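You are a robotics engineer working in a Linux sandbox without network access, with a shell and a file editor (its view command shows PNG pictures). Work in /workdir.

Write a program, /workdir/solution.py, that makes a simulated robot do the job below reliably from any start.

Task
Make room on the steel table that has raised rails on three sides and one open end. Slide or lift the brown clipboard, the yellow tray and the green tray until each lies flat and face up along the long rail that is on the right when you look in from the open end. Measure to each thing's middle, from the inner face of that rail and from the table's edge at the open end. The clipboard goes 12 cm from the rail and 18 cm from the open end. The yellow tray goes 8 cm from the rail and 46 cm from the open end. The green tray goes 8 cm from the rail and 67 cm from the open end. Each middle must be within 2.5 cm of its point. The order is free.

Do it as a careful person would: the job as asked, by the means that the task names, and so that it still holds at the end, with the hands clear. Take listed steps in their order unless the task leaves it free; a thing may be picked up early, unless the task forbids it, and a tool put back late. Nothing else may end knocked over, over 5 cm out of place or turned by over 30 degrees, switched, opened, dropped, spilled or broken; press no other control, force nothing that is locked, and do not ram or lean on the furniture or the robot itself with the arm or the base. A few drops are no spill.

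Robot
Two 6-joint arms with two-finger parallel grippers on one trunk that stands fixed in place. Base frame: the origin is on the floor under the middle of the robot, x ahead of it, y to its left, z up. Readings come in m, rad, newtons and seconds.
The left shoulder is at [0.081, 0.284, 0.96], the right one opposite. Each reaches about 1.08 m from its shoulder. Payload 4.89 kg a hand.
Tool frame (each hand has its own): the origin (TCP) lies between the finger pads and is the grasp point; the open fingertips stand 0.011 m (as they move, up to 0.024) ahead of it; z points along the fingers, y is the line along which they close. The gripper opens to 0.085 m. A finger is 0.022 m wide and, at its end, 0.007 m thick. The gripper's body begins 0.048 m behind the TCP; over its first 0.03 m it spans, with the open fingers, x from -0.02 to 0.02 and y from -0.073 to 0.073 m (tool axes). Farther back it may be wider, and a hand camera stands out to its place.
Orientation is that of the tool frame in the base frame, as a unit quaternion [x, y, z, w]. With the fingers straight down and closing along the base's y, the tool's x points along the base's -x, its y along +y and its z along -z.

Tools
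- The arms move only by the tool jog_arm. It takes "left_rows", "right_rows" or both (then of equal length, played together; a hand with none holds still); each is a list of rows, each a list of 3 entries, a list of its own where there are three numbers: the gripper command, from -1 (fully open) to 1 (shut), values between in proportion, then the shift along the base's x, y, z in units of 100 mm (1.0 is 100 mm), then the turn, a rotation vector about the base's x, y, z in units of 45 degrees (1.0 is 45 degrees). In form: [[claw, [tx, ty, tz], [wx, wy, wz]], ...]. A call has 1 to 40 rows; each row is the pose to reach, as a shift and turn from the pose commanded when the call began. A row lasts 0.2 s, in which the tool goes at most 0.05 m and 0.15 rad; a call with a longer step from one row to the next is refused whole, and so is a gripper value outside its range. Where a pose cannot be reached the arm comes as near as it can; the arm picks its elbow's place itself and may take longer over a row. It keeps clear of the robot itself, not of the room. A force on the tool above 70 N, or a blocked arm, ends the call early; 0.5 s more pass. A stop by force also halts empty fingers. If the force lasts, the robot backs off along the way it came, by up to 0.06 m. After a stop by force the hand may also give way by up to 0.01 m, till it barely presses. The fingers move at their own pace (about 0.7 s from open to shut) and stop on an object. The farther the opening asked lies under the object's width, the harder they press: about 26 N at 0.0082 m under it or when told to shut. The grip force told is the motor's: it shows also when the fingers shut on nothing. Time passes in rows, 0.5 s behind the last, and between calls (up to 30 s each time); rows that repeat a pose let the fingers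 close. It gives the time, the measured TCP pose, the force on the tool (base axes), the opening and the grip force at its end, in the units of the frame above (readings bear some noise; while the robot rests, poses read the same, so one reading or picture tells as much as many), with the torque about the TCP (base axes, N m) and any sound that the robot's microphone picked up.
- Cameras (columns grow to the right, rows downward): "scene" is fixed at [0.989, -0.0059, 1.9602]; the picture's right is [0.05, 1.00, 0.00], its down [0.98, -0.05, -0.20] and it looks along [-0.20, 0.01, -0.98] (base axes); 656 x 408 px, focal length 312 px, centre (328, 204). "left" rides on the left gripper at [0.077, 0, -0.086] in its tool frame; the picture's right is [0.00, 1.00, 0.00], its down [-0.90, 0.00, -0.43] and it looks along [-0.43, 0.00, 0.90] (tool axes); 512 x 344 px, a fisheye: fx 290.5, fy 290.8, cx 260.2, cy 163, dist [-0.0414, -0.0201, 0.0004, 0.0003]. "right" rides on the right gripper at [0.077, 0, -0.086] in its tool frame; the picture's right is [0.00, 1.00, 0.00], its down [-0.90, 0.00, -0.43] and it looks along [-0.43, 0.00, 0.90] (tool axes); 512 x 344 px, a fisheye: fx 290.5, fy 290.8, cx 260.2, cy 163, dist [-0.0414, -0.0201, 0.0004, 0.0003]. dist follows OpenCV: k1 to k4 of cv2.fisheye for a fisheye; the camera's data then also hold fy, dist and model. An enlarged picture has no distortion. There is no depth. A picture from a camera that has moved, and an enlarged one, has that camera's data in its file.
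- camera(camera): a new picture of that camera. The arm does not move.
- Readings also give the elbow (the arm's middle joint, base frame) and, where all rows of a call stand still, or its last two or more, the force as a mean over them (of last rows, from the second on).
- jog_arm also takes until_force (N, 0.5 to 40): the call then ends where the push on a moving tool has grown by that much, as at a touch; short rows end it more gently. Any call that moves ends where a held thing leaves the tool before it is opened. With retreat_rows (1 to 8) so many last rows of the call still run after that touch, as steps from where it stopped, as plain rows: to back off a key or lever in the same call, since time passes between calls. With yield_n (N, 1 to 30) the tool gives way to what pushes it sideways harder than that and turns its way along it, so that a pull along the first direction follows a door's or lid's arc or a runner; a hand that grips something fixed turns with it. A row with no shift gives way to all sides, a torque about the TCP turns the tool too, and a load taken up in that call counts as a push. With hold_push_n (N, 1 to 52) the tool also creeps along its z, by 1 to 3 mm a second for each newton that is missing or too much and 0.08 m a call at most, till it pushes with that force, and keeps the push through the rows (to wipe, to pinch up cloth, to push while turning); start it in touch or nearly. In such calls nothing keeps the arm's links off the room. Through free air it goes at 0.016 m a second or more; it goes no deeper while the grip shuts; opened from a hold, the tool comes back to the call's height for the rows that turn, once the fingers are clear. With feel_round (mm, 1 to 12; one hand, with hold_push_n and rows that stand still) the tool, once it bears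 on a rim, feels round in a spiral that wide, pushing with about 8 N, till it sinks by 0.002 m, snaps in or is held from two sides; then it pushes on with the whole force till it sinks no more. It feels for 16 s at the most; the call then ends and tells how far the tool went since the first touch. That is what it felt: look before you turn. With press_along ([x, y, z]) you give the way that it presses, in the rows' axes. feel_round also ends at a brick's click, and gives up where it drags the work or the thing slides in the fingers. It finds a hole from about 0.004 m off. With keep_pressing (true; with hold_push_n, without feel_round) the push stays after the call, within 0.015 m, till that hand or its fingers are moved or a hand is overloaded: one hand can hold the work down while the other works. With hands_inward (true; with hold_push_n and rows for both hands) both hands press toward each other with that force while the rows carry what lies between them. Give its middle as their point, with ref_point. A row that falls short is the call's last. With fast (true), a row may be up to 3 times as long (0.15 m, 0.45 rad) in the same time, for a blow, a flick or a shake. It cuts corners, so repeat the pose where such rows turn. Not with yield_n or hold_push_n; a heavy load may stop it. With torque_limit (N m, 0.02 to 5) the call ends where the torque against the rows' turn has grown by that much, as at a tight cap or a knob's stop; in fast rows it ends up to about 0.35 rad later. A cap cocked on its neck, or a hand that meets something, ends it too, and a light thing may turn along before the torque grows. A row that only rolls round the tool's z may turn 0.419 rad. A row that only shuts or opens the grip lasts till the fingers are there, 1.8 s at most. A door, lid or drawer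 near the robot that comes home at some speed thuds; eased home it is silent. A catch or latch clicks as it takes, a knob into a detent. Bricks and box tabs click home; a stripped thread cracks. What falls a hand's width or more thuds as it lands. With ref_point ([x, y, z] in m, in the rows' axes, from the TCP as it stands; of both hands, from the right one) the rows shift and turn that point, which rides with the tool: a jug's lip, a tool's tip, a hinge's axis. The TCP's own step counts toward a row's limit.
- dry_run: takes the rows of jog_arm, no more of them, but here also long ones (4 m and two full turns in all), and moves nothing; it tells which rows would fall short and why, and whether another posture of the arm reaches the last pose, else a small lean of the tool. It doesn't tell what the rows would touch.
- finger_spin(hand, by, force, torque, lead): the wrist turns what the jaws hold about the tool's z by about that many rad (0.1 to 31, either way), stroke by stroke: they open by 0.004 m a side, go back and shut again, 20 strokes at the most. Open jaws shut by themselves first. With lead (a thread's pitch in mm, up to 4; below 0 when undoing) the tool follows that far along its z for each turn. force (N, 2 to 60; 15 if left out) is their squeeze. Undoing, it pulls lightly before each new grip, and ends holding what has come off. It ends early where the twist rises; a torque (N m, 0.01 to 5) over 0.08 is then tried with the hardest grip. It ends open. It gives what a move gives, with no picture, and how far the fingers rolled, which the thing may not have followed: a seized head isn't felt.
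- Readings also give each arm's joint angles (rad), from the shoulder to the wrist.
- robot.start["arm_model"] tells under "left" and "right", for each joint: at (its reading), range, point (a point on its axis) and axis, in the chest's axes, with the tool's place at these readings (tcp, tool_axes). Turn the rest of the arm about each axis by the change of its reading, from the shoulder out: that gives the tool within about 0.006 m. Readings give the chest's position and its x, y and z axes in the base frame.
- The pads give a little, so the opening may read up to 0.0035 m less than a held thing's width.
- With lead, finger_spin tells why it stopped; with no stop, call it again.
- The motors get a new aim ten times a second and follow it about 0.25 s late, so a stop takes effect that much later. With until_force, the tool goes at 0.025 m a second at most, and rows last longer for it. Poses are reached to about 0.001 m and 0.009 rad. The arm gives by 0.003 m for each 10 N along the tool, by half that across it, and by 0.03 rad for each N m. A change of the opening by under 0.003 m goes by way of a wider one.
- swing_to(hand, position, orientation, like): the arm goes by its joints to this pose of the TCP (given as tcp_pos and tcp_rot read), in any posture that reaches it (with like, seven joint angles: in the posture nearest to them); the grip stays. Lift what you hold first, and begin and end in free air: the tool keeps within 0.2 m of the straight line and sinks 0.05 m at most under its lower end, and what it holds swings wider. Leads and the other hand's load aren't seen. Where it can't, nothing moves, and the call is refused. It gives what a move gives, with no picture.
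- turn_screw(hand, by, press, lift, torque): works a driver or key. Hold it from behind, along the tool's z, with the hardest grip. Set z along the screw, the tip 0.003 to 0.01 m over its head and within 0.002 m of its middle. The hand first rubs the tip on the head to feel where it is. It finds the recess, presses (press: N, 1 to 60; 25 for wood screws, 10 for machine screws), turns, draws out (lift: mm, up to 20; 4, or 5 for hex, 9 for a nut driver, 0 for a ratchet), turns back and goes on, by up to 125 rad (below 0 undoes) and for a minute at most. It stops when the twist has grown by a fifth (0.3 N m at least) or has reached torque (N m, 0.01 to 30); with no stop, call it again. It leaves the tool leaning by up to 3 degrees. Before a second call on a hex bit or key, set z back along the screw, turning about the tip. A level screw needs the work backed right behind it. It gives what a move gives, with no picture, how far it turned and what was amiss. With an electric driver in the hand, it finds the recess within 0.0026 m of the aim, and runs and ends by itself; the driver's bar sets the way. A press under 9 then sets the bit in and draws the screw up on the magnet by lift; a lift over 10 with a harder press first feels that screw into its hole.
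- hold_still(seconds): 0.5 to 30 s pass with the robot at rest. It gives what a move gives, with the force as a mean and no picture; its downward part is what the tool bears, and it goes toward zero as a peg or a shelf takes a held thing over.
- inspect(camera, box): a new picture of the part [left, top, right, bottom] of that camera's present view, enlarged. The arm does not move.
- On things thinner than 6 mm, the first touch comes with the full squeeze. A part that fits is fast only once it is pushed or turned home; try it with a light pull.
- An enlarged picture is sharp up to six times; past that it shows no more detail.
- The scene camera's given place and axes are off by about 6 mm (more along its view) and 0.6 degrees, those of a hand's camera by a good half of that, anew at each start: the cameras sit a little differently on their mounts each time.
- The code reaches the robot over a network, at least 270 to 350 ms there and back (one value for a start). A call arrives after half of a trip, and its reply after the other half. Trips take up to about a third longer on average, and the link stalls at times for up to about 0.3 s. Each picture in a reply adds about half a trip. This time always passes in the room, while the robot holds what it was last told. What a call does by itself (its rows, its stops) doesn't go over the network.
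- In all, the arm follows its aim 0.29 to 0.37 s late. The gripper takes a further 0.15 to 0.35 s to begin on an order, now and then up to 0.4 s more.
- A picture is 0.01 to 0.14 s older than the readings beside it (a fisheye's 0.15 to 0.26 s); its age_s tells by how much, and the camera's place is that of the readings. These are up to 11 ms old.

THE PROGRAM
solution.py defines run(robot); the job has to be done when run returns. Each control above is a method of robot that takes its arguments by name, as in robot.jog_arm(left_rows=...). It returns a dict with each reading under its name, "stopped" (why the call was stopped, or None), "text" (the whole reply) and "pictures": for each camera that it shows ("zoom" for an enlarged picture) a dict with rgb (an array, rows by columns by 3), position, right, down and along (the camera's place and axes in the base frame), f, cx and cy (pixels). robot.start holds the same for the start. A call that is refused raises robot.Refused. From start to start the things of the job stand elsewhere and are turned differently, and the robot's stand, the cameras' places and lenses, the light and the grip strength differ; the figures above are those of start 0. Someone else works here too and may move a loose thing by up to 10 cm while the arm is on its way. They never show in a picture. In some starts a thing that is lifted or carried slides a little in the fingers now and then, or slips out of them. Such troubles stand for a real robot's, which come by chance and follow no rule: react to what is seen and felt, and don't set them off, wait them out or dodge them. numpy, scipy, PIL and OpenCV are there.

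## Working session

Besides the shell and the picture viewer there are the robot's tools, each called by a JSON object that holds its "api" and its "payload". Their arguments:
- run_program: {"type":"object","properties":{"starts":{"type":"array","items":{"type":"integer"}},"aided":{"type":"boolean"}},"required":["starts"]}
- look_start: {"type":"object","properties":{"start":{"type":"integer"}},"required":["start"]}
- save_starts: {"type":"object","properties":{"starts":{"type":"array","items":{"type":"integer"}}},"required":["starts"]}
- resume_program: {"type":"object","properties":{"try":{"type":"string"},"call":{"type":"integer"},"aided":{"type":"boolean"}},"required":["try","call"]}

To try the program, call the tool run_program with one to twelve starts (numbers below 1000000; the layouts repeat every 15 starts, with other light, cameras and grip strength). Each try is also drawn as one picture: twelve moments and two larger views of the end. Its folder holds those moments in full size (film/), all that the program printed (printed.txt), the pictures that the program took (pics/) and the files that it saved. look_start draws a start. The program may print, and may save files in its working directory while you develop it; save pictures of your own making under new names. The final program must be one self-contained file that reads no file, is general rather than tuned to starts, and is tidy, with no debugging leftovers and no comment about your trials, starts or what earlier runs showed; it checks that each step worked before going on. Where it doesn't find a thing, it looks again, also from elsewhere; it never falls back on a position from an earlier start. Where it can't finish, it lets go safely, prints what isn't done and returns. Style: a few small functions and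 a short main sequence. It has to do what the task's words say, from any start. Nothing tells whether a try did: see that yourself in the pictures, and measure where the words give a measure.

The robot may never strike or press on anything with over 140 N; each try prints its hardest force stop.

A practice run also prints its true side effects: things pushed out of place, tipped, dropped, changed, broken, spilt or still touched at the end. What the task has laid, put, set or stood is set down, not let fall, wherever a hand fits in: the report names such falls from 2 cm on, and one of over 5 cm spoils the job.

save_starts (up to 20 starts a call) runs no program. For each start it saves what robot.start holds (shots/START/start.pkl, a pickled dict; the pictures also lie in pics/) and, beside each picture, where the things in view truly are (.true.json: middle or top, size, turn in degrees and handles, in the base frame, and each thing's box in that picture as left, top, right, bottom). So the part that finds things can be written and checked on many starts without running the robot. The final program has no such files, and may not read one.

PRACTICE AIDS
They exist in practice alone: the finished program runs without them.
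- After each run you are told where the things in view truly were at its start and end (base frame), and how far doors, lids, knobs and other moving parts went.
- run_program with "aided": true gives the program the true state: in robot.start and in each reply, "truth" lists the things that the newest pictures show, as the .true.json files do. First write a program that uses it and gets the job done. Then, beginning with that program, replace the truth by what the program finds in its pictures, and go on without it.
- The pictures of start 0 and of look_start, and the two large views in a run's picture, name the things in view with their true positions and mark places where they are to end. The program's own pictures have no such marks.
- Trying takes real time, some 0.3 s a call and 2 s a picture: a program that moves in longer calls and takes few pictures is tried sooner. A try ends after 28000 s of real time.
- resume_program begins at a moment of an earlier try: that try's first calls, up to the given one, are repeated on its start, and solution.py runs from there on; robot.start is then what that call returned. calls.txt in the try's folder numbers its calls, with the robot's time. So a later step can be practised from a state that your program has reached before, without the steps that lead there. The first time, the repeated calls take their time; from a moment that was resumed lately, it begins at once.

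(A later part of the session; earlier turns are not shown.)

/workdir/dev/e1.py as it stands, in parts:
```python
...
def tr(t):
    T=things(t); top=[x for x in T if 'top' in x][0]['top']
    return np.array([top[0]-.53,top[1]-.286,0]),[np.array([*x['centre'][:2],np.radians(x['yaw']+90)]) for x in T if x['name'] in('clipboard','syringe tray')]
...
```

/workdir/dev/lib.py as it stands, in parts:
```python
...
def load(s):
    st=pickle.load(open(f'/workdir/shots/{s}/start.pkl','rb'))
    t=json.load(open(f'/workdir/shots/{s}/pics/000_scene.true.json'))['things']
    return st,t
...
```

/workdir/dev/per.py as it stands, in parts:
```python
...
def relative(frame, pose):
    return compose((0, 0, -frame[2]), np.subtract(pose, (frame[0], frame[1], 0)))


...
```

```bash
cd /workdir; ls; ls dev; cat dev/per.py
```

```text
dev
pics
runs
shots
show.py
solution.py
start0
c1.py
cal.pkl
e1.py
e2.py
e3.py
e4.py
e5.py
e6.py
fits.pkl
lib.py
m1.py
mont.py
mot.py
per.py
pre.pkl
pre.py
v1.py
v2.py
v3.py
v4.py
from collections import namedtuple
from functools import partial
from itertools import product

import cv2
import numpy as np
from scipy.optimize import minimize
from scipy.signal import find_peaks

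TABLE_Z, TABLE_LENGTH, TABLE_WIDTH = 0.78, 1.086, 0.572
RAIL_HEIGHT, RAIL_THICKNESS = 0.10, 0.014

Thing = namedtuple("Thing", "name half height rim hue hue_span chroma goal")
CLIPBOARD = Thing("clipboard", (0.160, 0.114), 0.003, 0.010, 45, 25, 0.30, (0.18, 0.12))
YELLOW = Thing("yellow tray", (0.088, 0.071), 0.020, 0.071, 12, 22, 0.55, (0.46, 0.08))
GREEN = Thing("green tray", (0.088, 0.071), 0.020, 0.071, -55, 45, 0.20, (0.67, 0.08))
THINGS = (CLIPBOARD, YELLOW, GREEN)


def place(pose, points):
    """Points given in the frame `pose` = (x, y, yaw), in the frame that the pose is given in."""
    pose, points = np.asarray(pose, float), np.asarray(points, float)
    cos, sin, x, y = np.cos(pose[..., 2]), np.sin(pose[..., 2]), points[..., 0], points[..., 1]
    return np.stack([pose[..., 0] + cos * x - sin * y, pose[..., 1] + sin * x + cos * y], -1)


def compose(frame, pose):
    return np.append(place(frame, pose[:2]), frame[2] + pose[2])


def relative(frame, pose):
    return compose((0, 0, -frame[2]), np.subtract(pose, (frame[0], frame[1], 0)))


def project(picture, xy, height):
    """Pixels of the points at `height` over the table."""
    z = np.broadcast_to(TABLE_Z + height, xy.shape[:-1])
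    rays = np.concatenate([xy, z[..., None]], -1) - picture["position"]
    x, y, depth = (rays @ picture[axis] for axis in ("right", "down", "along"))
    if picture.get("model") == "fisheye":
        radius = np.hypot(x, y) + 1e-9
        angle = np.minimum(np.arctan2(radius, depth), 1.4)
        scale = angle * np.polyval([*picture["dist"][::-1], 1], angle ** 2) / radius
    else:
        scale = 1 / np.maximum(depth, 1e-3)
    return np.stack([picture["cx"] + picture["f"] * scale * x,
                     picture["cy"] + picture.get("fy", picture["f"]) * scale * y], -1)


def sample(image, pixels):
    """The image's values at these pixels; NaN outside it."""
    rows = pixels.reshape(-1, *pixels.shape[-2:]).astype(np.float32)
    return cv2.remap(image, rows, None, cv2.INTER_LINEAR, borderValue=np.nan).reshape(pixels.shape[:-1])


def grid(x_range, y_range, cell):
    return np.stack(np.meshgrid(np.arange(*x_range, cell), np.arange(*y_range, cell), indexing="ij"), -1)


def climb(score, start, steps):
    """The nearest maximum of `score`."""
    simplex = np.vstack([np.zeros(len(steps)), np.eye(len(steps))])
    best = minimize(lambda d: -score(start + d * steps), simplex[0], method="Nelder-Mead",
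                    options=dict(initial_simplex=simplex, xatol=0.02, fatol=1))
    return start + best.x * steps


def depth_inside(half, pose, points):
    """How far the points lie inside the rectangle at `pose`; negative outside."""
    return np.min(half - np.abs(place((0, 0, -pose[2]), points - pose[:2])), -1)


# ---------------------------------------------------------------- finding the things

def tint(picture, thing):
    """How much each pixel has of the thing's colour, 0 to 1; NaN where it is as dark as the fingers."""
    rgb = cv2.GaussianBlur(picture["rgb"].astype(np.float32), (0, 0), 0.7)
    log = np.log(rgb + 8)
    colour = log[..., :2] - log[..., 1:]
    lit = rgb.max(-1) > 0.4 * np.median(rgb)
    colour -= np.median(colour[lit & (np.abs(colour + 0.06).max(-1) < 0.16)], axis=0)
    off_hue = np.abs(np.degrees(np.arctan2(colour[..., 0], colour[..., 1])) - thing.hue)
    strength = np.clip(np.linalg.norm(colour, axis=-1) / thing.chroma * 1.3 - 0.3, 0, 1)
    strength[rgb.min(-1) > 225] = 0
    return np.where(lit, strength * np.clip(3 - 3 * off_hue / thing.hue_span, 0, 1), np.nan).astype(np.float32)


def contrast(picture, colour, thing, fits):
    """How much the colour drops across each of the thing's sides, for nearby fits (x, y, yaw, scale)."""
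    normals = np.array([(1, 0), (-1, 0), (0, 1), (0, -1)])[:, None]
    points = (normals + np.linspace(-0.85, 0.85, 30)[:, None] * normals[..., ::-1]) * thing.half
    eye = relative(fits[0, :3], (*picture["position"][:2], 0))[:2]
    height = thing.height * (((eye - points) * normals).sum(-1) < 0)
    fits = fits[:, None, None]
    inner, near, far, outer = (
        sample(colour, project(picture, place(fits, points * fits[..., 3:] + step * normals), height))
        for step in (-0.004, -0.0015, 0.0015, 0.004))
    return np.nan_to_num(inner + near - far - outer).mean(-1) / 2


def search(picture, colour, thing, table, cell=0.004):
    """The pose on the table where the thing's coloured area fits best."""
    size = cell * round((np.hypot(*thing.half) + 0.02) / cell)
    area = grid((-size - 0.1, TABLE_LENGTH + size), (-size, TABLE_WIDTH + size), cell)
    view = np.nan_to_num(sample(colour, project(picture, place(table, area), thing.height / 2)))
    view[np.abs(area[..., 1] - TABLE_WIDTH / 2) > TABLE_WIDTH / 2 + 0.02] = 0
    patch = grid((-size, size + cell / 2), (-size, size + cell / 2), cell)
    best = (-np.inf, None)
    for yaw in np.radians(np.arange(-90, 90, 3)):
        depth = depth_inside(thing.half, np.array([0, 0, yaw]), patch)
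        template = np.where((depth > 0) & (depth < thing.rim), 1, -0.5 * (depth > -0.015) * (depth < thing.rim + 0.01))
        _, score, _, (column, row) = cv2.minMaxLoc(cv2.matchTemplate(view, template.astype(np.float32), cv2.TM_CCORR))
        if score > best[0]:
            best = (score, (*(area[row, column] + size), yaw))
    return compose(table, best[1])


def fit_outline(picture, colour, thing, pose):
    """The best pose near this one, and how clearly each side shows there."""
    def score(fits):
        return contrast(picture, colour, thing, fits).sum(1) - 40 * (fits[:, 3] - 1) ** 2
    shifts = np.arange(-0.021, 0.022, 0.003)
    trials = np.append(pose, 0) + list(product(shifts, shifts, np.radians([-2, 0, 2]), (0.97, 1, 1.03)))
    fit = climb(lambda f: score(f[None])[0], trials[np.argmax(score(trials))], np.array([0.002, 0.002, 0.01, 0.01]))
    return fit[:3], contrast(picture, colour, thing, fit[None])[0]


# ---------------------------------------------------------------- finding the table

def brightness(picture):
    return cv2.GaussianBlur(np.log(picture["rgb"].mean(-1, dtype=np.float32) + 8), (0, 0), 0.8)


def rail_edges(far_rail):
    """Points on the rails' edges in the table's frame, each with the edge's direction."""
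    points = []
    for out, z in ((0, 0), (0, RAIL_HEIGHT), (RAIL_THICKNESS, RAIL_HEIGHT)):
        points += [(x, y, z, 1, 0) for x in np.linspace(0.1, TABLE_LENGTH - 0.1, 30) for y in (-out, TABLE_WIDTH + out)]
        points += [(TABLE_LENGTH + out, y, z, 0, 1) for y in np.linspace(0.02, TABLE_WIDTH - 0.02, 30) if far_rail]
    return np.array(points)


def rail_score(picture, slopes, edges, fits):
    """How well the rails' edges show in the picture for each fit (x, y, yaw, scale), 0 to 1."""
    fits = np.atleast_2d(fits)[:, None]
    scale = fits[..., 3]
    a, b = (project(picture, place(fits, points * scale[..., None]), edges[:, 2] * scale)
            for points in (edges[:, :2], edges[:, :2] + 0.002 * edges[:, 3:]))
    way = (b - a) / (np.linalg.norm(b - a, axis=-1, keepdims=True) + 1e-9)
    across = np.abs(sample(slopes[1], a) * way[..., 1] - sample(slopes[0], a) * way[..., 0])
    return np.nan_to_num(across / (across + 0.02), nan=0.45).mean(-1)


def fit_rails(picture, trials, far_rail):
    """The best of the trial fits (x, y, yaw, scale), refined in all but x, and its score."""
    score = partial(rail_score, picture, np.gradient(brightness(picture)), rail_edges(far_rail))
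    best = trials[np.argsort(-np.concatenate([score(part) for part in np.array_split(trials, 20)]))[:5]]
    fits = [climb(lambda f: score(f)[0], fit, np.array([0, 0.003, 0.005, 0.005])) for fit in best]
    scores = score(fits)
    return fits[np.argmax(scores)], scores.max()


def open_edge(picture, table, poses, cell=0.001):
    """How far along `table` the last crosswise edge before the bare steel lies."""
    area = grid((-0.15, 0.25), (0.015, TABLE_WIDTH - 0.015), cell)
    points = place(table, area)
    view = sample(brightness(picture), project(picture, points, 0))
    slope = np.abs(cv2.blur(np.gradient(view, axis=0), (21, 3)))
    bare = np.isfinite(slope)
    for thing, pose in poses.items():
        bare &= depth_inside(thing.half, pose, points) < -0.018
    profile = np.where(bare, slope / (slope + 0.004), 0).sum(1) / (bare.sum(1) + 30)
    peaks, _ = find_peaks(profile, height=0.5, prominence=0.08)
    return area[peaks[-1], 0, 0] - 0.002 if len(peaks) else None
```

```bash
cd /workdir; cat dev/lib.py; echo ------; cat dev/mot.py; echo ------; cat dev/e1.py; echo -----; cat dev/e4.py; echo -----; cat dev/e5.py; echo ----; cat solution.py
```

```text
import pickle, json, numpy as np, cv2
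def load(s):
    st=pickle.load(open(f'/workdir/shots/{s}/start.pkl','rb'))
    t=json.load(open(f'/workdir/shots/{s}/pics/000_scene.true.json'))['things']
    return st,t
def loadpic(path):
    p=json.load(open(path.replace('.png','.json')))
    p={k:(np.array(v) if isinstance(v,list) else v) for k,v in p.items()}
    p['rgb']=cv2.imread(path)[:,:,::-1].copy()
    return p
def project(p,P):
    d=np.asarray(P,float)-p['position']
    x,y,z=d@p['right'],d@p['down'],d@p['along']
    if p.get('model')=='fisheye':
        r=np.hypot(x,y)+1e-12; t=np.arctan2(r,z); k=p['dist']
        td=t*(1+k[0]*t**2+k[1]*t**4+k[2]*t**6+k[3]*t**8)
        return np.stack([p['cx']+p['f']*td*x/r,p['cy']+p['fy']*td*y/r],-1)
    return np.stack([p['cx']+p['f']*x/z,p['cy']+p['f']*y/z],-1)
def ray(p,u,v):
    return p['along']+p['right']*(u-p['cx'])/p['f']+p['down']*(v-p['cy'])/p['f']
def hit(p,u,v,axis,val):
    d=ray(p,u,v); return p['position']+d*(val-p['position'][axis])/d[axis]
def rect(p,x0,x1,y0,y1,z,res):
    X,Y=np.meshgrid(np.arange(x0,x1,res),np.arange(y0,y1,res),indexing='ij')
    uv=project(p,np.stack([X,Y,np.full_like(X,z)],-1)).astype(np.float32)
    return cv2.remap(p['rgb'],uv[...,0],uv[...,1],cv2.INTER_LINEAR)
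import glob,re
def runs():
    for f in sorted(glob.glob('/workdir/runs/00[45]_start*/data.pkl'),key=lambda f:int(re.search(r'start(\d+)',f).group(1))):
        yield int(re.search(r'start(\d+)',f).group(1)),pickle.load(open(f,'rb'))
def things(t): return t['things'] if isinstance(t,dict) else t
def zooms():
    for f in sorted(glob.glob('/workdir/runs/*/zoom.pkl'),key=lambda f:int(re.search(r'start(\d+)',f).group(1))):
        yield int(re.search(r'start(\d+)',f).group(1)),pickle.load(open(f,'rb'))
------
import numpy as np, cv2, pickle
from scipy.spatial.transform import Rotation as R
DOWN=R.from_quat([0,1,0,0])
class Hand:
    def __init__(s,robot,side,st):
        s.robot,s.side,s.st=robot,side,st; s.claw=-1
    @property
    def pos(s): return np.array(s.st[s.side+'_tcp_pos'])
    @property
    def rot(s): return R.from_quat(s.st[s.side+'_tcp_rot'])
    def move(s,pos=None,rot=None,width=None,step=0.04,hold=0,**kw):
        if width is not None: s.claw=1-2*width/0.085
        d=np.zeros(3) if pos is None else np.array(pos)-s.pos
        w=np.zeros(3) if rot is None else (rot*s.rot.inv()).as_rotvec()
        n=int(max(1,np.ceil(np.linalg.norm(d)/step),np.ceil(np.linalg.norm(w)/0.12)))
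        rows=[[s.claw,list(d*min(i,n)/n*10),list(w*min(i,n)/n/(np.pi/4))] for i in range(1,n+1+hold)]
        r=s.robot.jog_arm(**{s.side+'_rows':rows},**kw); s.st.update(r)
        print(r['time_s'],r[s.side+'_tcp_pos'],'F',r[s.side+'_ft_force'],'T',r[s.side+'_ft_torque'],'w',r[s.side+'_gripper_width'],r[s.side+'_finger_force'],r['stopped'])
        return r
def ori(lean=0,yaw=0): return R.from_euler('z',yaw)*R.from_euler('y',-np.radians(lean))*DOWN
def truth(robot):
    r=robot.camera(camera='scene'); t=r['truth']; t=t['things'] if isinstance(t,dict) else t
    print('TRUTH',[(x['name'][:4],x.get('centre'),x['yaw'],x.get('tilt')) for x in t if 'centre' in x]); return t
------
from lib import *
import per,time
from per import *
np.set_printoptions(precision=1,suppress=True,linewidth=200)
def tr(t):
    T=things(t); top=[x for x in T if 'top' in x][0]['top']
    return np.array([top[0]-.53,top[1]-.286,0]),[np.array([*x['centre'][:2],np.radians(x['yaw']+90)]) for x in T if x['name'] in('clipboard','syringe tray')]
if __name__=='__main__':
  E=[];res={}
  for s,d in runs():
    tag,p,t,_,_=d[0]; tab,P=tr(t); t0=time.time()
    fit,s1,s2=find_table(p); t1=time.time()
    q=dict(p); q['position']=p['position']-[0,0,fit[3]]
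    errs=[];Q=[];qs=[]
    for th,pt in zip(THINGS,P):
        c=tint(q,th); po=refine(q,c,th,search(q,c,th,fit[:3])); Q.append(po)
        errs+=list((relative(fit[:3],po)-relative(tab,pt))*[1000,1000,57.3]); qs.append(np.nanmean(contrast(q,c,th,po,.005),1).min())
    print(s,(fit-[*tab,0])*[1000,1000,57.3,1000],'%.2f %.2f'%(s1,s2),np.array(errs),np.array(qs)*10,'%.1f %.1f'%(t1-t0,time.time()-t1)); E.append(errs); res[s]=(fit,Q)
  print(np.mean(E,0),np.std(E,0)); pickle.dump(res,open('fits.pkl','wb'))
-----
from e1 import *
import warnings; warnings.simplefilter('ignore')
np.set_printoptions(precision=1)
for s,d in zooms():
    tab,P=tr(d['truth']); p=d['whole']; t0=time.time()
    trials=np.array(list(product([.25],np.arange(-.6,.1,.004),np.arange(-.16,.161,.008),np.arange(.97,1.031,.015))))
    fit,sc=fit_rails(p,trials,False)
    def loc(f):
        poses={};E=[]
        for th in THINGS:
            q=f(d['clip'] if th is CLIPBOARD else p)
            c=tint(q,th); poses[th],ev=fit_outline(q,c,th,search(q,c,th,fit[:3])); E.append(ev.min())
        return poses,np.array(E)
    poses,E=loc(lambda q:q)
    u=open_edge(d['end'],fit[:3],poses)
    fit[:2]=place(fit,(u,0))
    trials=fit+np.array(list(product([0],np.arange(-.01,.0101,.002),[0],np.arange(-.03,.031,.002))))
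    s0=fit[3]; fit,sc2=fit_rails(p,trials,True)
    C=np.array([*fit[:2],TABLE_Z]); poses,E2=loc(lambda q:dict(q,position=C+(q['position']-C)/fit[3]))
    print(s,'%.2f %.2f %.3f %.3f'%(sc,sc2,s0,fit[3]),E*10,E2*10,*[(relative(fit[:3],poses[th])-relative(tab,pt))*[1000,1000,57] for th,pt in zip(THINGS,P)])
-----
from e1 import *
import warnings; warnings.simplefilter('ignore')
np.set_printoptions(precision=1)
A=[];B=[];C=[]
for s,d in runs():
    tab,P=tr(d[0][2]); k=-1; line=[]
    for tag,p,t,pos,_ in d:
        if tag=='hover': k+=1
        if tag not in('hover','low'): continue
        th=THINGS[k]; c=tint(p,th); po,ev=fit_outline(p,c,th,search(p,c,th,tab))
        cand=[np.array([*x['centre'][:2],np.radians(x['yaw']+90)]) for x in things(t) if x['name'][:4]==('clip' if k==0 else 'syri')]
        if not cand: line.append('none'); continue
        e=min(((po-x)*[1000,1000,57] for x in cand),key=lambda e:abs(e[:2]).sum())
        (A if tag=='hover' else B).append(e)
        if tag=='hover': eh=e
        else: C.append(e-eh)
        if abs(e).max()>8 or min(ev[:2].max(),ev[2:].max())<.5: print(s,tag,th.name,e,ev*10)
for M in A,B,C:
    M=np.array(M); ok=abs(M).max(1)<15; print(len(M),ok.sum(),M[ok].mean(0),M[ok].std(0))
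----
from collections import namedtuple

import cv2
import numpy as np
from scipy.optimize import minimize

TABLE_Z, TABLE_LENGTH, TABLE_WIDTH = 0.78, 1.086, 0.572
RAIL_HEIGHT, RAIL_THICKNESS = 0.10, 0.014

Thing = namedtuple("Thing", "name half height rim hue hue_span chroma goal")
CLIPBOARD = Thing("clipboard", (0.160, 0.114), 0.003, 0.010, 45, 25, 0.30, (0.18, 0.12))
YELLOW = Thing("yellow tray", (0.088, 0.071), 0.020, 0.071, 12, 22, 0.55, (0.46, 0.08))
GREEN = Thing("green tray", (0.088, 0.071), 0.020, 0.071, -55, 45, 0.20, (0.67, 0.08))
THINGS = (CLIPBOARD, YELLOW, GREEN)


def place(pose, points):
    """Points given in the frame `pose` = (x, y, yaw), in the frame that the pose is given in."""
    pose, points = np.asarray(pose, float), np.asarray(points, float)
    cos, sin, x, y = np.cos(pose[..., 2]), np.sin(pose[..., 2]), points[..., 0], points[..., 1]
    return np.stack([pose[..., 0] + cos * x - sin * y, pose[..., 1] + sin * x + cos * y], -1)


def compose(frame, pose):
    return np.append(place(frame, pose[:2]), frame[2] + pose[2])


def relative(frame, pose):
    return compose((0, 0, -frame[2]), np.subtract(pose, (frame[0], frame[1], 0)))


def project(picture, xy, height):
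    """Pixels of the points at `height` over the table."""
    z = np.broadcast_to(TABLE_Z + height, xy.shape[:-1])
    rays = np.concatenate([xy, z[..., None]], -1) - picture["position"]
    x, y, depth = (rays @ picture[axis] for axis in ("right", "down", "along"))
    if picture.get("model") == "fisheye":
        radius = np.hypot(x, y) + 1e-9
        angle = np.minimum(np.arctan2(radius, depth), 1.4)
        scale = angle * np.polyval([*picture["dist"][::-1], 1], angle ** 2) / radius
    else:
        scale = 1 / np.maximum(depth, 1e-3)
    return np.stack([picture["cx"] + picture["f"] * scale * x,
                     picture["cy"] + picture.get("fy", picture["f"]) * scale * y], -1)


def sample(image, pixels, outside=0.0):
    rows = np.atleast_3d(pixels.T).T if False else pixels.reshape(-1, *pixels.shape[-2:])
    return cv2.remap(image, rows.astype(np.float32), None, cv2.INTER_LINEAR,
                     borderValue=outside).reshape(pixels.shape[:-1])


def climb(score, start, steps):
    """The nearest maximum of `score`."""
    simplex = np.vstack([np.zeros(len(steps)), np.eye(len(steps))])
    best = minimize(lambda d: -score(start + d * steps), simplex[0], method="Nelder-Mead",
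                    options=dict(initial_simplex=simplex, xatol=0.02, fatol=1))
    return start + best.x * steps


def tint(picture, thing):
    """How much each pixel has of the thing's colour, 0 to 1; NaN where it is as dark as the fingers."""
    rgb = cv2.GaussianBlur(picture["rgb"].astype(np.float32), (0, 0), 0.7)
    log = np.log(rgb + 8)
    colour = log[..., :2] - log[..., 1:]
    lit = rgb.max(-1) > 0.45 * np.median(rgb)
    colour -= np.median(colour[lit & (np.abs(colour + 0.06).max(-1) < 0.16)], axis=0)
    off_hue = np.abs(np.degrees(np.arctan2(colour[..., 0], colour[..., 1])) - thing.hue)
    strength = np.clip(np.linalg.norm(colour, axis=-1) / thing.chroma * 1.3 - 0.3, 0, 1)
    return np.where(lit, strength * np.clip(3 - 3 * off_hue / thing.hue_span, 0, 1), np.nan).astype(np.float32)


def outline(thing):
    """Points along the four sides, and the outward normal at each."""
    along = np.linspace(-0.85, 0.85, 24)[:, None]
    normals = np.array([(1, 0), (-1, 0), (0, 1), (0, -1)])[:, None]
    return (normals + along * normals[..., ::-1]) * thing.half, normals


def contrast(picture, colour, thing, pose, reach):
    """How much the colour drops across the thing's outline, by side and point; NaN where hidden."""
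    points, normals = outline(thing)
    eye = relative(pose, (*picture["position"][:2], 0))[:2]
    height = thing.height * (((eye - points) * normals).sum(-1) < 0)
    inner, outer = (sample(colour, project(picture, place(pose, points + step * normals), height), np.nan)
                    for step in (-reach, reach))
    return inner - outer


def refine(picture, colour, thing, pose):
    for reach in (0.008, 0.003):
        pose = climb(lambda p: np.nansum(contrast(picture, colour, thing, p, reach)), pose, (reach, reach, 5 * reach))
    return pose


def search(picture, colour, thing, table, cell=0.004):
    """The pose on the table where the thing's coloured area fits best."""
    def grid(x, y):
        return np.stack(np.meshgrid(np.arange(*x, cell), np.arange(*y, cell), indexing="ij"), -1)
    size = cell * round((np.hypot(*thing.half) + 0.02) / cell)
    area = grid((-size - 0.05, TABLE_LENGTH + size), (-size, TABLE_WIDTH + size))
    view = np.nan_to_num(sample(colour, project(picture, place(table, area), thing.height / 2)))
    view[np.abs(area[..., 1] - TABLE_WIDTH / 2) > TABLE_WIDTH / 2 + 0.02] = 0
    patch = grid((-size, size + cell / 2), (-size, size + cell / 2))
    best = (-np.inf, None)
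    for yaw in np.radians(np.arange(-90, 90, 3)):
        depth = np.min(thing.half - np.abs(place((0, 0, -yaw), patch)), -1)
        template = np.where((depth > 0) & (depth < thing.rim), 1, -0.5 * (depth > -0.015) * (depth < thing.rim + 0.01))
        _, score, _, (column, row) = cv2.minMaxLoc(cv2.matchTemplate(view, template.astype(np.float32), cv2.TM_CCORR))
        if score > best[0]:
            best = (score, (*(area[row, column] + size), yaw))
    return compose(table, best[1])


def table_edges():
    """Weighted points (x, y, z, dx, dy, dz, weight) on the table's lengthwise edges and at its two ends."""
    def line(a, b, count, weight=1.0):
        return [(*point, *np.sign(np.subtract(b, a)), weight) for point in np.linspace(a, b, count)]
    lengthwise, ends = [], line((0, 0.01, 0), (0, TABLE_WIDTH - 0.01, 0), 40)
    for out, z in ((0, 0), (0, RAIL_HEIGHT), (RAIL_THICKNESS, RAIL_HEIGHT)):
        ends += line((TABLE_LENGTH + out, 0.02, z), (TABLE_LENGTH + out, TABLE_WIDTH - 0.02, z), 20)
        for y in (-out, TABLE_WIDTH + out):
            lengthwise += line((0.1, y, z), (TABLE_LENGTH - 0.1, y, z), 30)
            ends += line((0.005, y, z), (0.05, y, z), 6) + line((-0.05, y, z), (-0.01, y, z), 6, -1.0)
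    for y in (0, TABLE_WIDTH):
        ends += line((0, y, 0.02), (0, y, RAIL_HEIGHT), 6)
    return np.array(lengthwise), np.array(ends)


def edge_scorer(picture):
    grey = cv2.GaussianBlur(np.log(picture["rgb"].mean(-1, dtype=np.float32) + 8), (0, 0), SIG)
    slope_y, slope_x = np.gradient(grey)

    def score(fits, edges):
        fits = np.atleast_2d(fits)[:, None]
        a, b = (project(picture, place(fits, points), points[:, 2] + fits[..., 3])
                for points in (edges[:, :3], edges[:, :3] + 0.002 * edges[:, 3:6]))
        way = (b - a) / (np.linalg.norm(b - a, axis=-1, keepdims=True) + 1e-9)
        across = np.abs(sample(slope_x, a, np.nan) * way[..., 1] - sample(slope_y, a, np.nan) * way[..., 0])
        return np.nan_to_num(across / (across + SAT), nan=NEU) @ edges[:, 6] / edges[:, 6].sum()
    return score

SIG,SAT,NEU=0.8,0.02,0.5
def find_table(picture):
    score = edge_scorer(picture)
    lengthwise, ends = table_edges()
    edges = np.vstack([lengthwise, ends])
    fits = []
    for rise in np.arange(-0.03, 0.031, 0.015):
        trials = np.array([(0.25, y, yaw, rise) for y in np.arange(-0.6, 0.1, 0.004) for yaw in np.arange(-0.16, 0.161, 0.008)])
        fit = trials[np.argmax(score(trials, lengthwise))]
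        trials = np.array([(*place(fit, (x, 0)), *fit[2:]) for x in np.arange(-0.15, 0.3, 0.002)])
        fit = trials[np.argmax(score(trials, ends))]
        fits.append(climb(lambda f: score(f, edges)[0], fit, (0.003, 0.003, 0.005, 0.01)))
    fits=np.array(fits)
    best = fits[np.argmax(score(fits, edges))]
    return best, score(best, lengthwise)[0], score(best, ends)[0]
import numpy as np, cv2, pickle
from scipy.spatial.transform import Rotation as R
DOWN=R.from_quat([0,1,0,0])
class Hand:
    def __init__(s,robot,side,st):
        s.robot,s.side,s.st=robot,side,st; s.claw=-1
    @property
    def pos(s): return np.array(s.st[s.side+'_tcp_pos'])
    @property
    def rot(s): return R.from_quat(s.st[s.side+'_tcp_rot'])
    def move(s,pos=None,rot=None,width=None,step=0.04,hold=0,**kw):
        if width is not None: s.claw=1-2*width/0.085
        d=np.zeros(3) if pos is None else np.array(pos)-s.pos
        w=np.zeros(3) if rot is None else (rot*s.rot.inv()).as_rotvec()
        n=int(max(1,np.ceil(np.linalg.norm(d)/step),np.ceil(np.linalg.norm(w)/0.12)))
        rows=[[s.claw,list(d*min(i,n)/n*10),list(w*min(i,n)/n/(np.pi/4))] for i in range(1,n+1+hold)]
        r=s.robot.jog_arm(**{s.side+'_rows':rows},**kw); s.st.update(r)
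        pass
        return r
def ori(lean=0,yaw=0): return R.from_euler('z',yaw)*R.from_euler('y',-np.radians(lean))*DOWN
def truth(robot):
    r=robot.camera(camera='scene'); t=r['truth']; t=t['things'] if isinstance(t,dict) else t
    print('TRUTH',[(x['name'][:4],x.get('centre'),x['yaw'],x.get('tilt')) for x in t if 'centre' in x]); return t
def run(robot):
    st=dict(robot.start); L=Hand(robot,'left',st); Rt=Hand(robot,'right',st)
    L.move([0.5,0.64,1.12]); Rt.move([0.5,-0.52,1.12])
    r=robot.camera(camera='scene'); p=r['pictures']['scene']; T=r['truth']; T=T['things'] if isinstance(T,dict) else T
    out=dict(whole=p,truth=T)
    top=[t for t in T if 'top' in t][0]['top']; tab=np.array([top[0]-.53,top[1]-.286,0])
    def zoom(u0,u1,v0,v1):
        px=project(p,place(tab,[(u0,v0),(u0,v1),(u1,v0),(u1,v1)]),0.03)
        px=np.clip(px,0,(656,408))
        return robot.inspect(camera='scene',box=[int(v) for v in (*px.min(0),*px.max(0))])['pictures']['zoom']
    out['end']=zoom(-.1,.15,-.04,.61); out['corner']=zoom(-.1,.15,-.06,.25)
    c=relative(tab,[*[t for t in T if t['name']=='clipboard'][0]['centre'][:2],0])
    out['clip']=zoom(c[0]-.22,c[0]+.22,c[1]-.22,c[1]+.22)
    pickle.dump(out,open('zoom.pkl','wb'))
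```

View /workdir/start0/pics/000_scene.png

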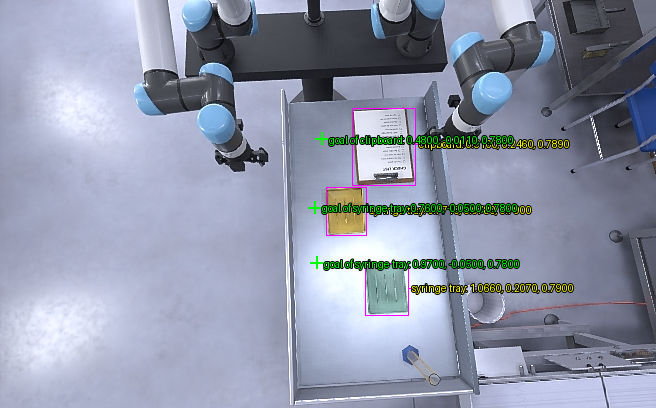

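```bash
cd /workdir/dev; cat > t1.py <<'E'
from e1 import *
np.set_printoptions(precision=3)
for s in list(range(15))+list(range(15,30)):
    st,t=load(s); tab,P=tr(t)
    cyl=[x for x in t if 'cyl' in x['name']]
    print(s,tab[:2],*[np.round(relative(tab,p)*[1,1,57.3],3) for p in P],[ (np.round(np.array(c.get('centre',c.get('top')))[:2]-tab[:2],3)) for c in cyl])
st,t=load(0); print(json.dumps(t)[:1500]); print(st.keys()); print(st['arm_model']['left'])
E
python3 t1.py; ls ../runs | head -80 | tr '\n' ' '
```

```text
0 [ 0.3   -0.131] [0.21  0.377 0.   ] [0.471 0.209 0.   ] [0.766 0.338 0.   ] []
1 [ 0.3   -0.131] [0.297 0.41  0.   ] [0.496 0.154 0.   ] [0.725 0.32  0.   ] []
2 [ 0.25  -0.181] [0.132 0.349 0.   ] [0.47 0.27 0.  ] [0.66  0.487 0.   ] []
3 [ 0.25  -0.231] [0.202 0.375 0.   ] [0.532 0.21  0.   ] [0.792 0.273 0.   ] []
4 [ 0.2   -0.231] [0.141 0.279 0.   ] [0.489 0.243 0.   ] [0.577 0.41  0.   ] []
5 [ 0.3   -0.131] [0.17  0.455 0.   ] [0.454 0.222 0.   ] [0.601 0.414 0.   ] []
6 [ 0.25  -0.231] [0.18  0.456 0.   ] [0.492 0.229 0.   ] [0.755 0.403 0.   ] []
7 [ 0.2   -0.131] [0.218 0.298 0.   ] [0.48  0.168 0.   ] [0.757 0.291 0.   ] []
8 [ 0.25  -0.181] [0.141 0.34  0.   ] [0.47  0.159 0.   ] [0.698 0.412 0.   ] []
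9 [ 0.2   -0.181] [0.194 0.343 0.   ] [0.465 0.212 0.   ] [0.8   0.256 0.   ] []
10 [ 0.2   -0.181] [0.163 0.379 0.   ] [0.481 0.186 0.   ] [0.683 0.379 0.   ] []
11 [ 0.25  -0.181] [0.339 0.425 0.   ] [0.494 0.194 0.   ] [0.731 0.258 0.   ] []
12 [ 0.25  -0.181] [0.135 0.237 0.   ] [0.484 0.163 0.   ] [0.624 0.331 0.   ] []
13 [ 0.3   -0.181] [0.267 0.123 0.   ] [0.533 0.175 0.   ] [0.722 0.294 0.   ] []
14 [ 0.2   -0.181] [0.165 0.243 0.   ] [0.504 0.194 0.   ] [0.613 0.451 0.   ] []
15 [ 0.3   -0.131] [0.21  0.377 0.   ] [0.471 0.209 0.   ] [0.766 0.338 0.   ] []
16 [ 0.3   -0.131] [0.297 0.41  0.   ] [0.496 0.154 0.   ] [0.725 0.32  0.   ] []
17 [ 0.25  -0.181] [0.132 0.349 0.   ] [0.47 0.27 0.  ] [0.66  0.487 0.   ] []
18 [ 0.25  -0.231] [0.202 0.375 0.   ] [0.532 0.21  0.   ] [0.792 0.273 0.   ] []
19 [ 0.2   -0.231] [0.141 0.279 0.   ] [0.489 0.243 0.   ] [0.577 0.41  0.   ] []
002_start0 003_start0 004_start1 004_start10 004_start11 004_start12 004_start2 004_start3 004_start4 004_start5 004_start6 004_start7 004_start8 004_start9 005_start13 005_start14 005_start15 005_start17 005_start19 005_start20 005_start21 005_start24 005_start25 005_start27 005_start28 005_start29 009_start104 009_start11 009_start117 009_start124 009_start144 009_start147 009_start158 009_start159 009_start28 009_start4 009_start6 009_start8 Traceback (most recent call last):
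  File "/workdir/dev/t1.py", line 4, in <module>
    st,t=load(s); tab,P=tr(t)
         ~~~~^^^
  File "/workdir/dev/lib.py", line 3, in load
    st=pickle.load(open(f'/workdir/shots/{s}/start.pkl','rb'))
                   ~~~~^^^^^^^^^^^^^^^^^^^^^^^^^^^^^^^^^^^^^^
FileNotFoundError: [Errno 2] No such file or directory: '/workdir/shots/20/start.pkl'
```

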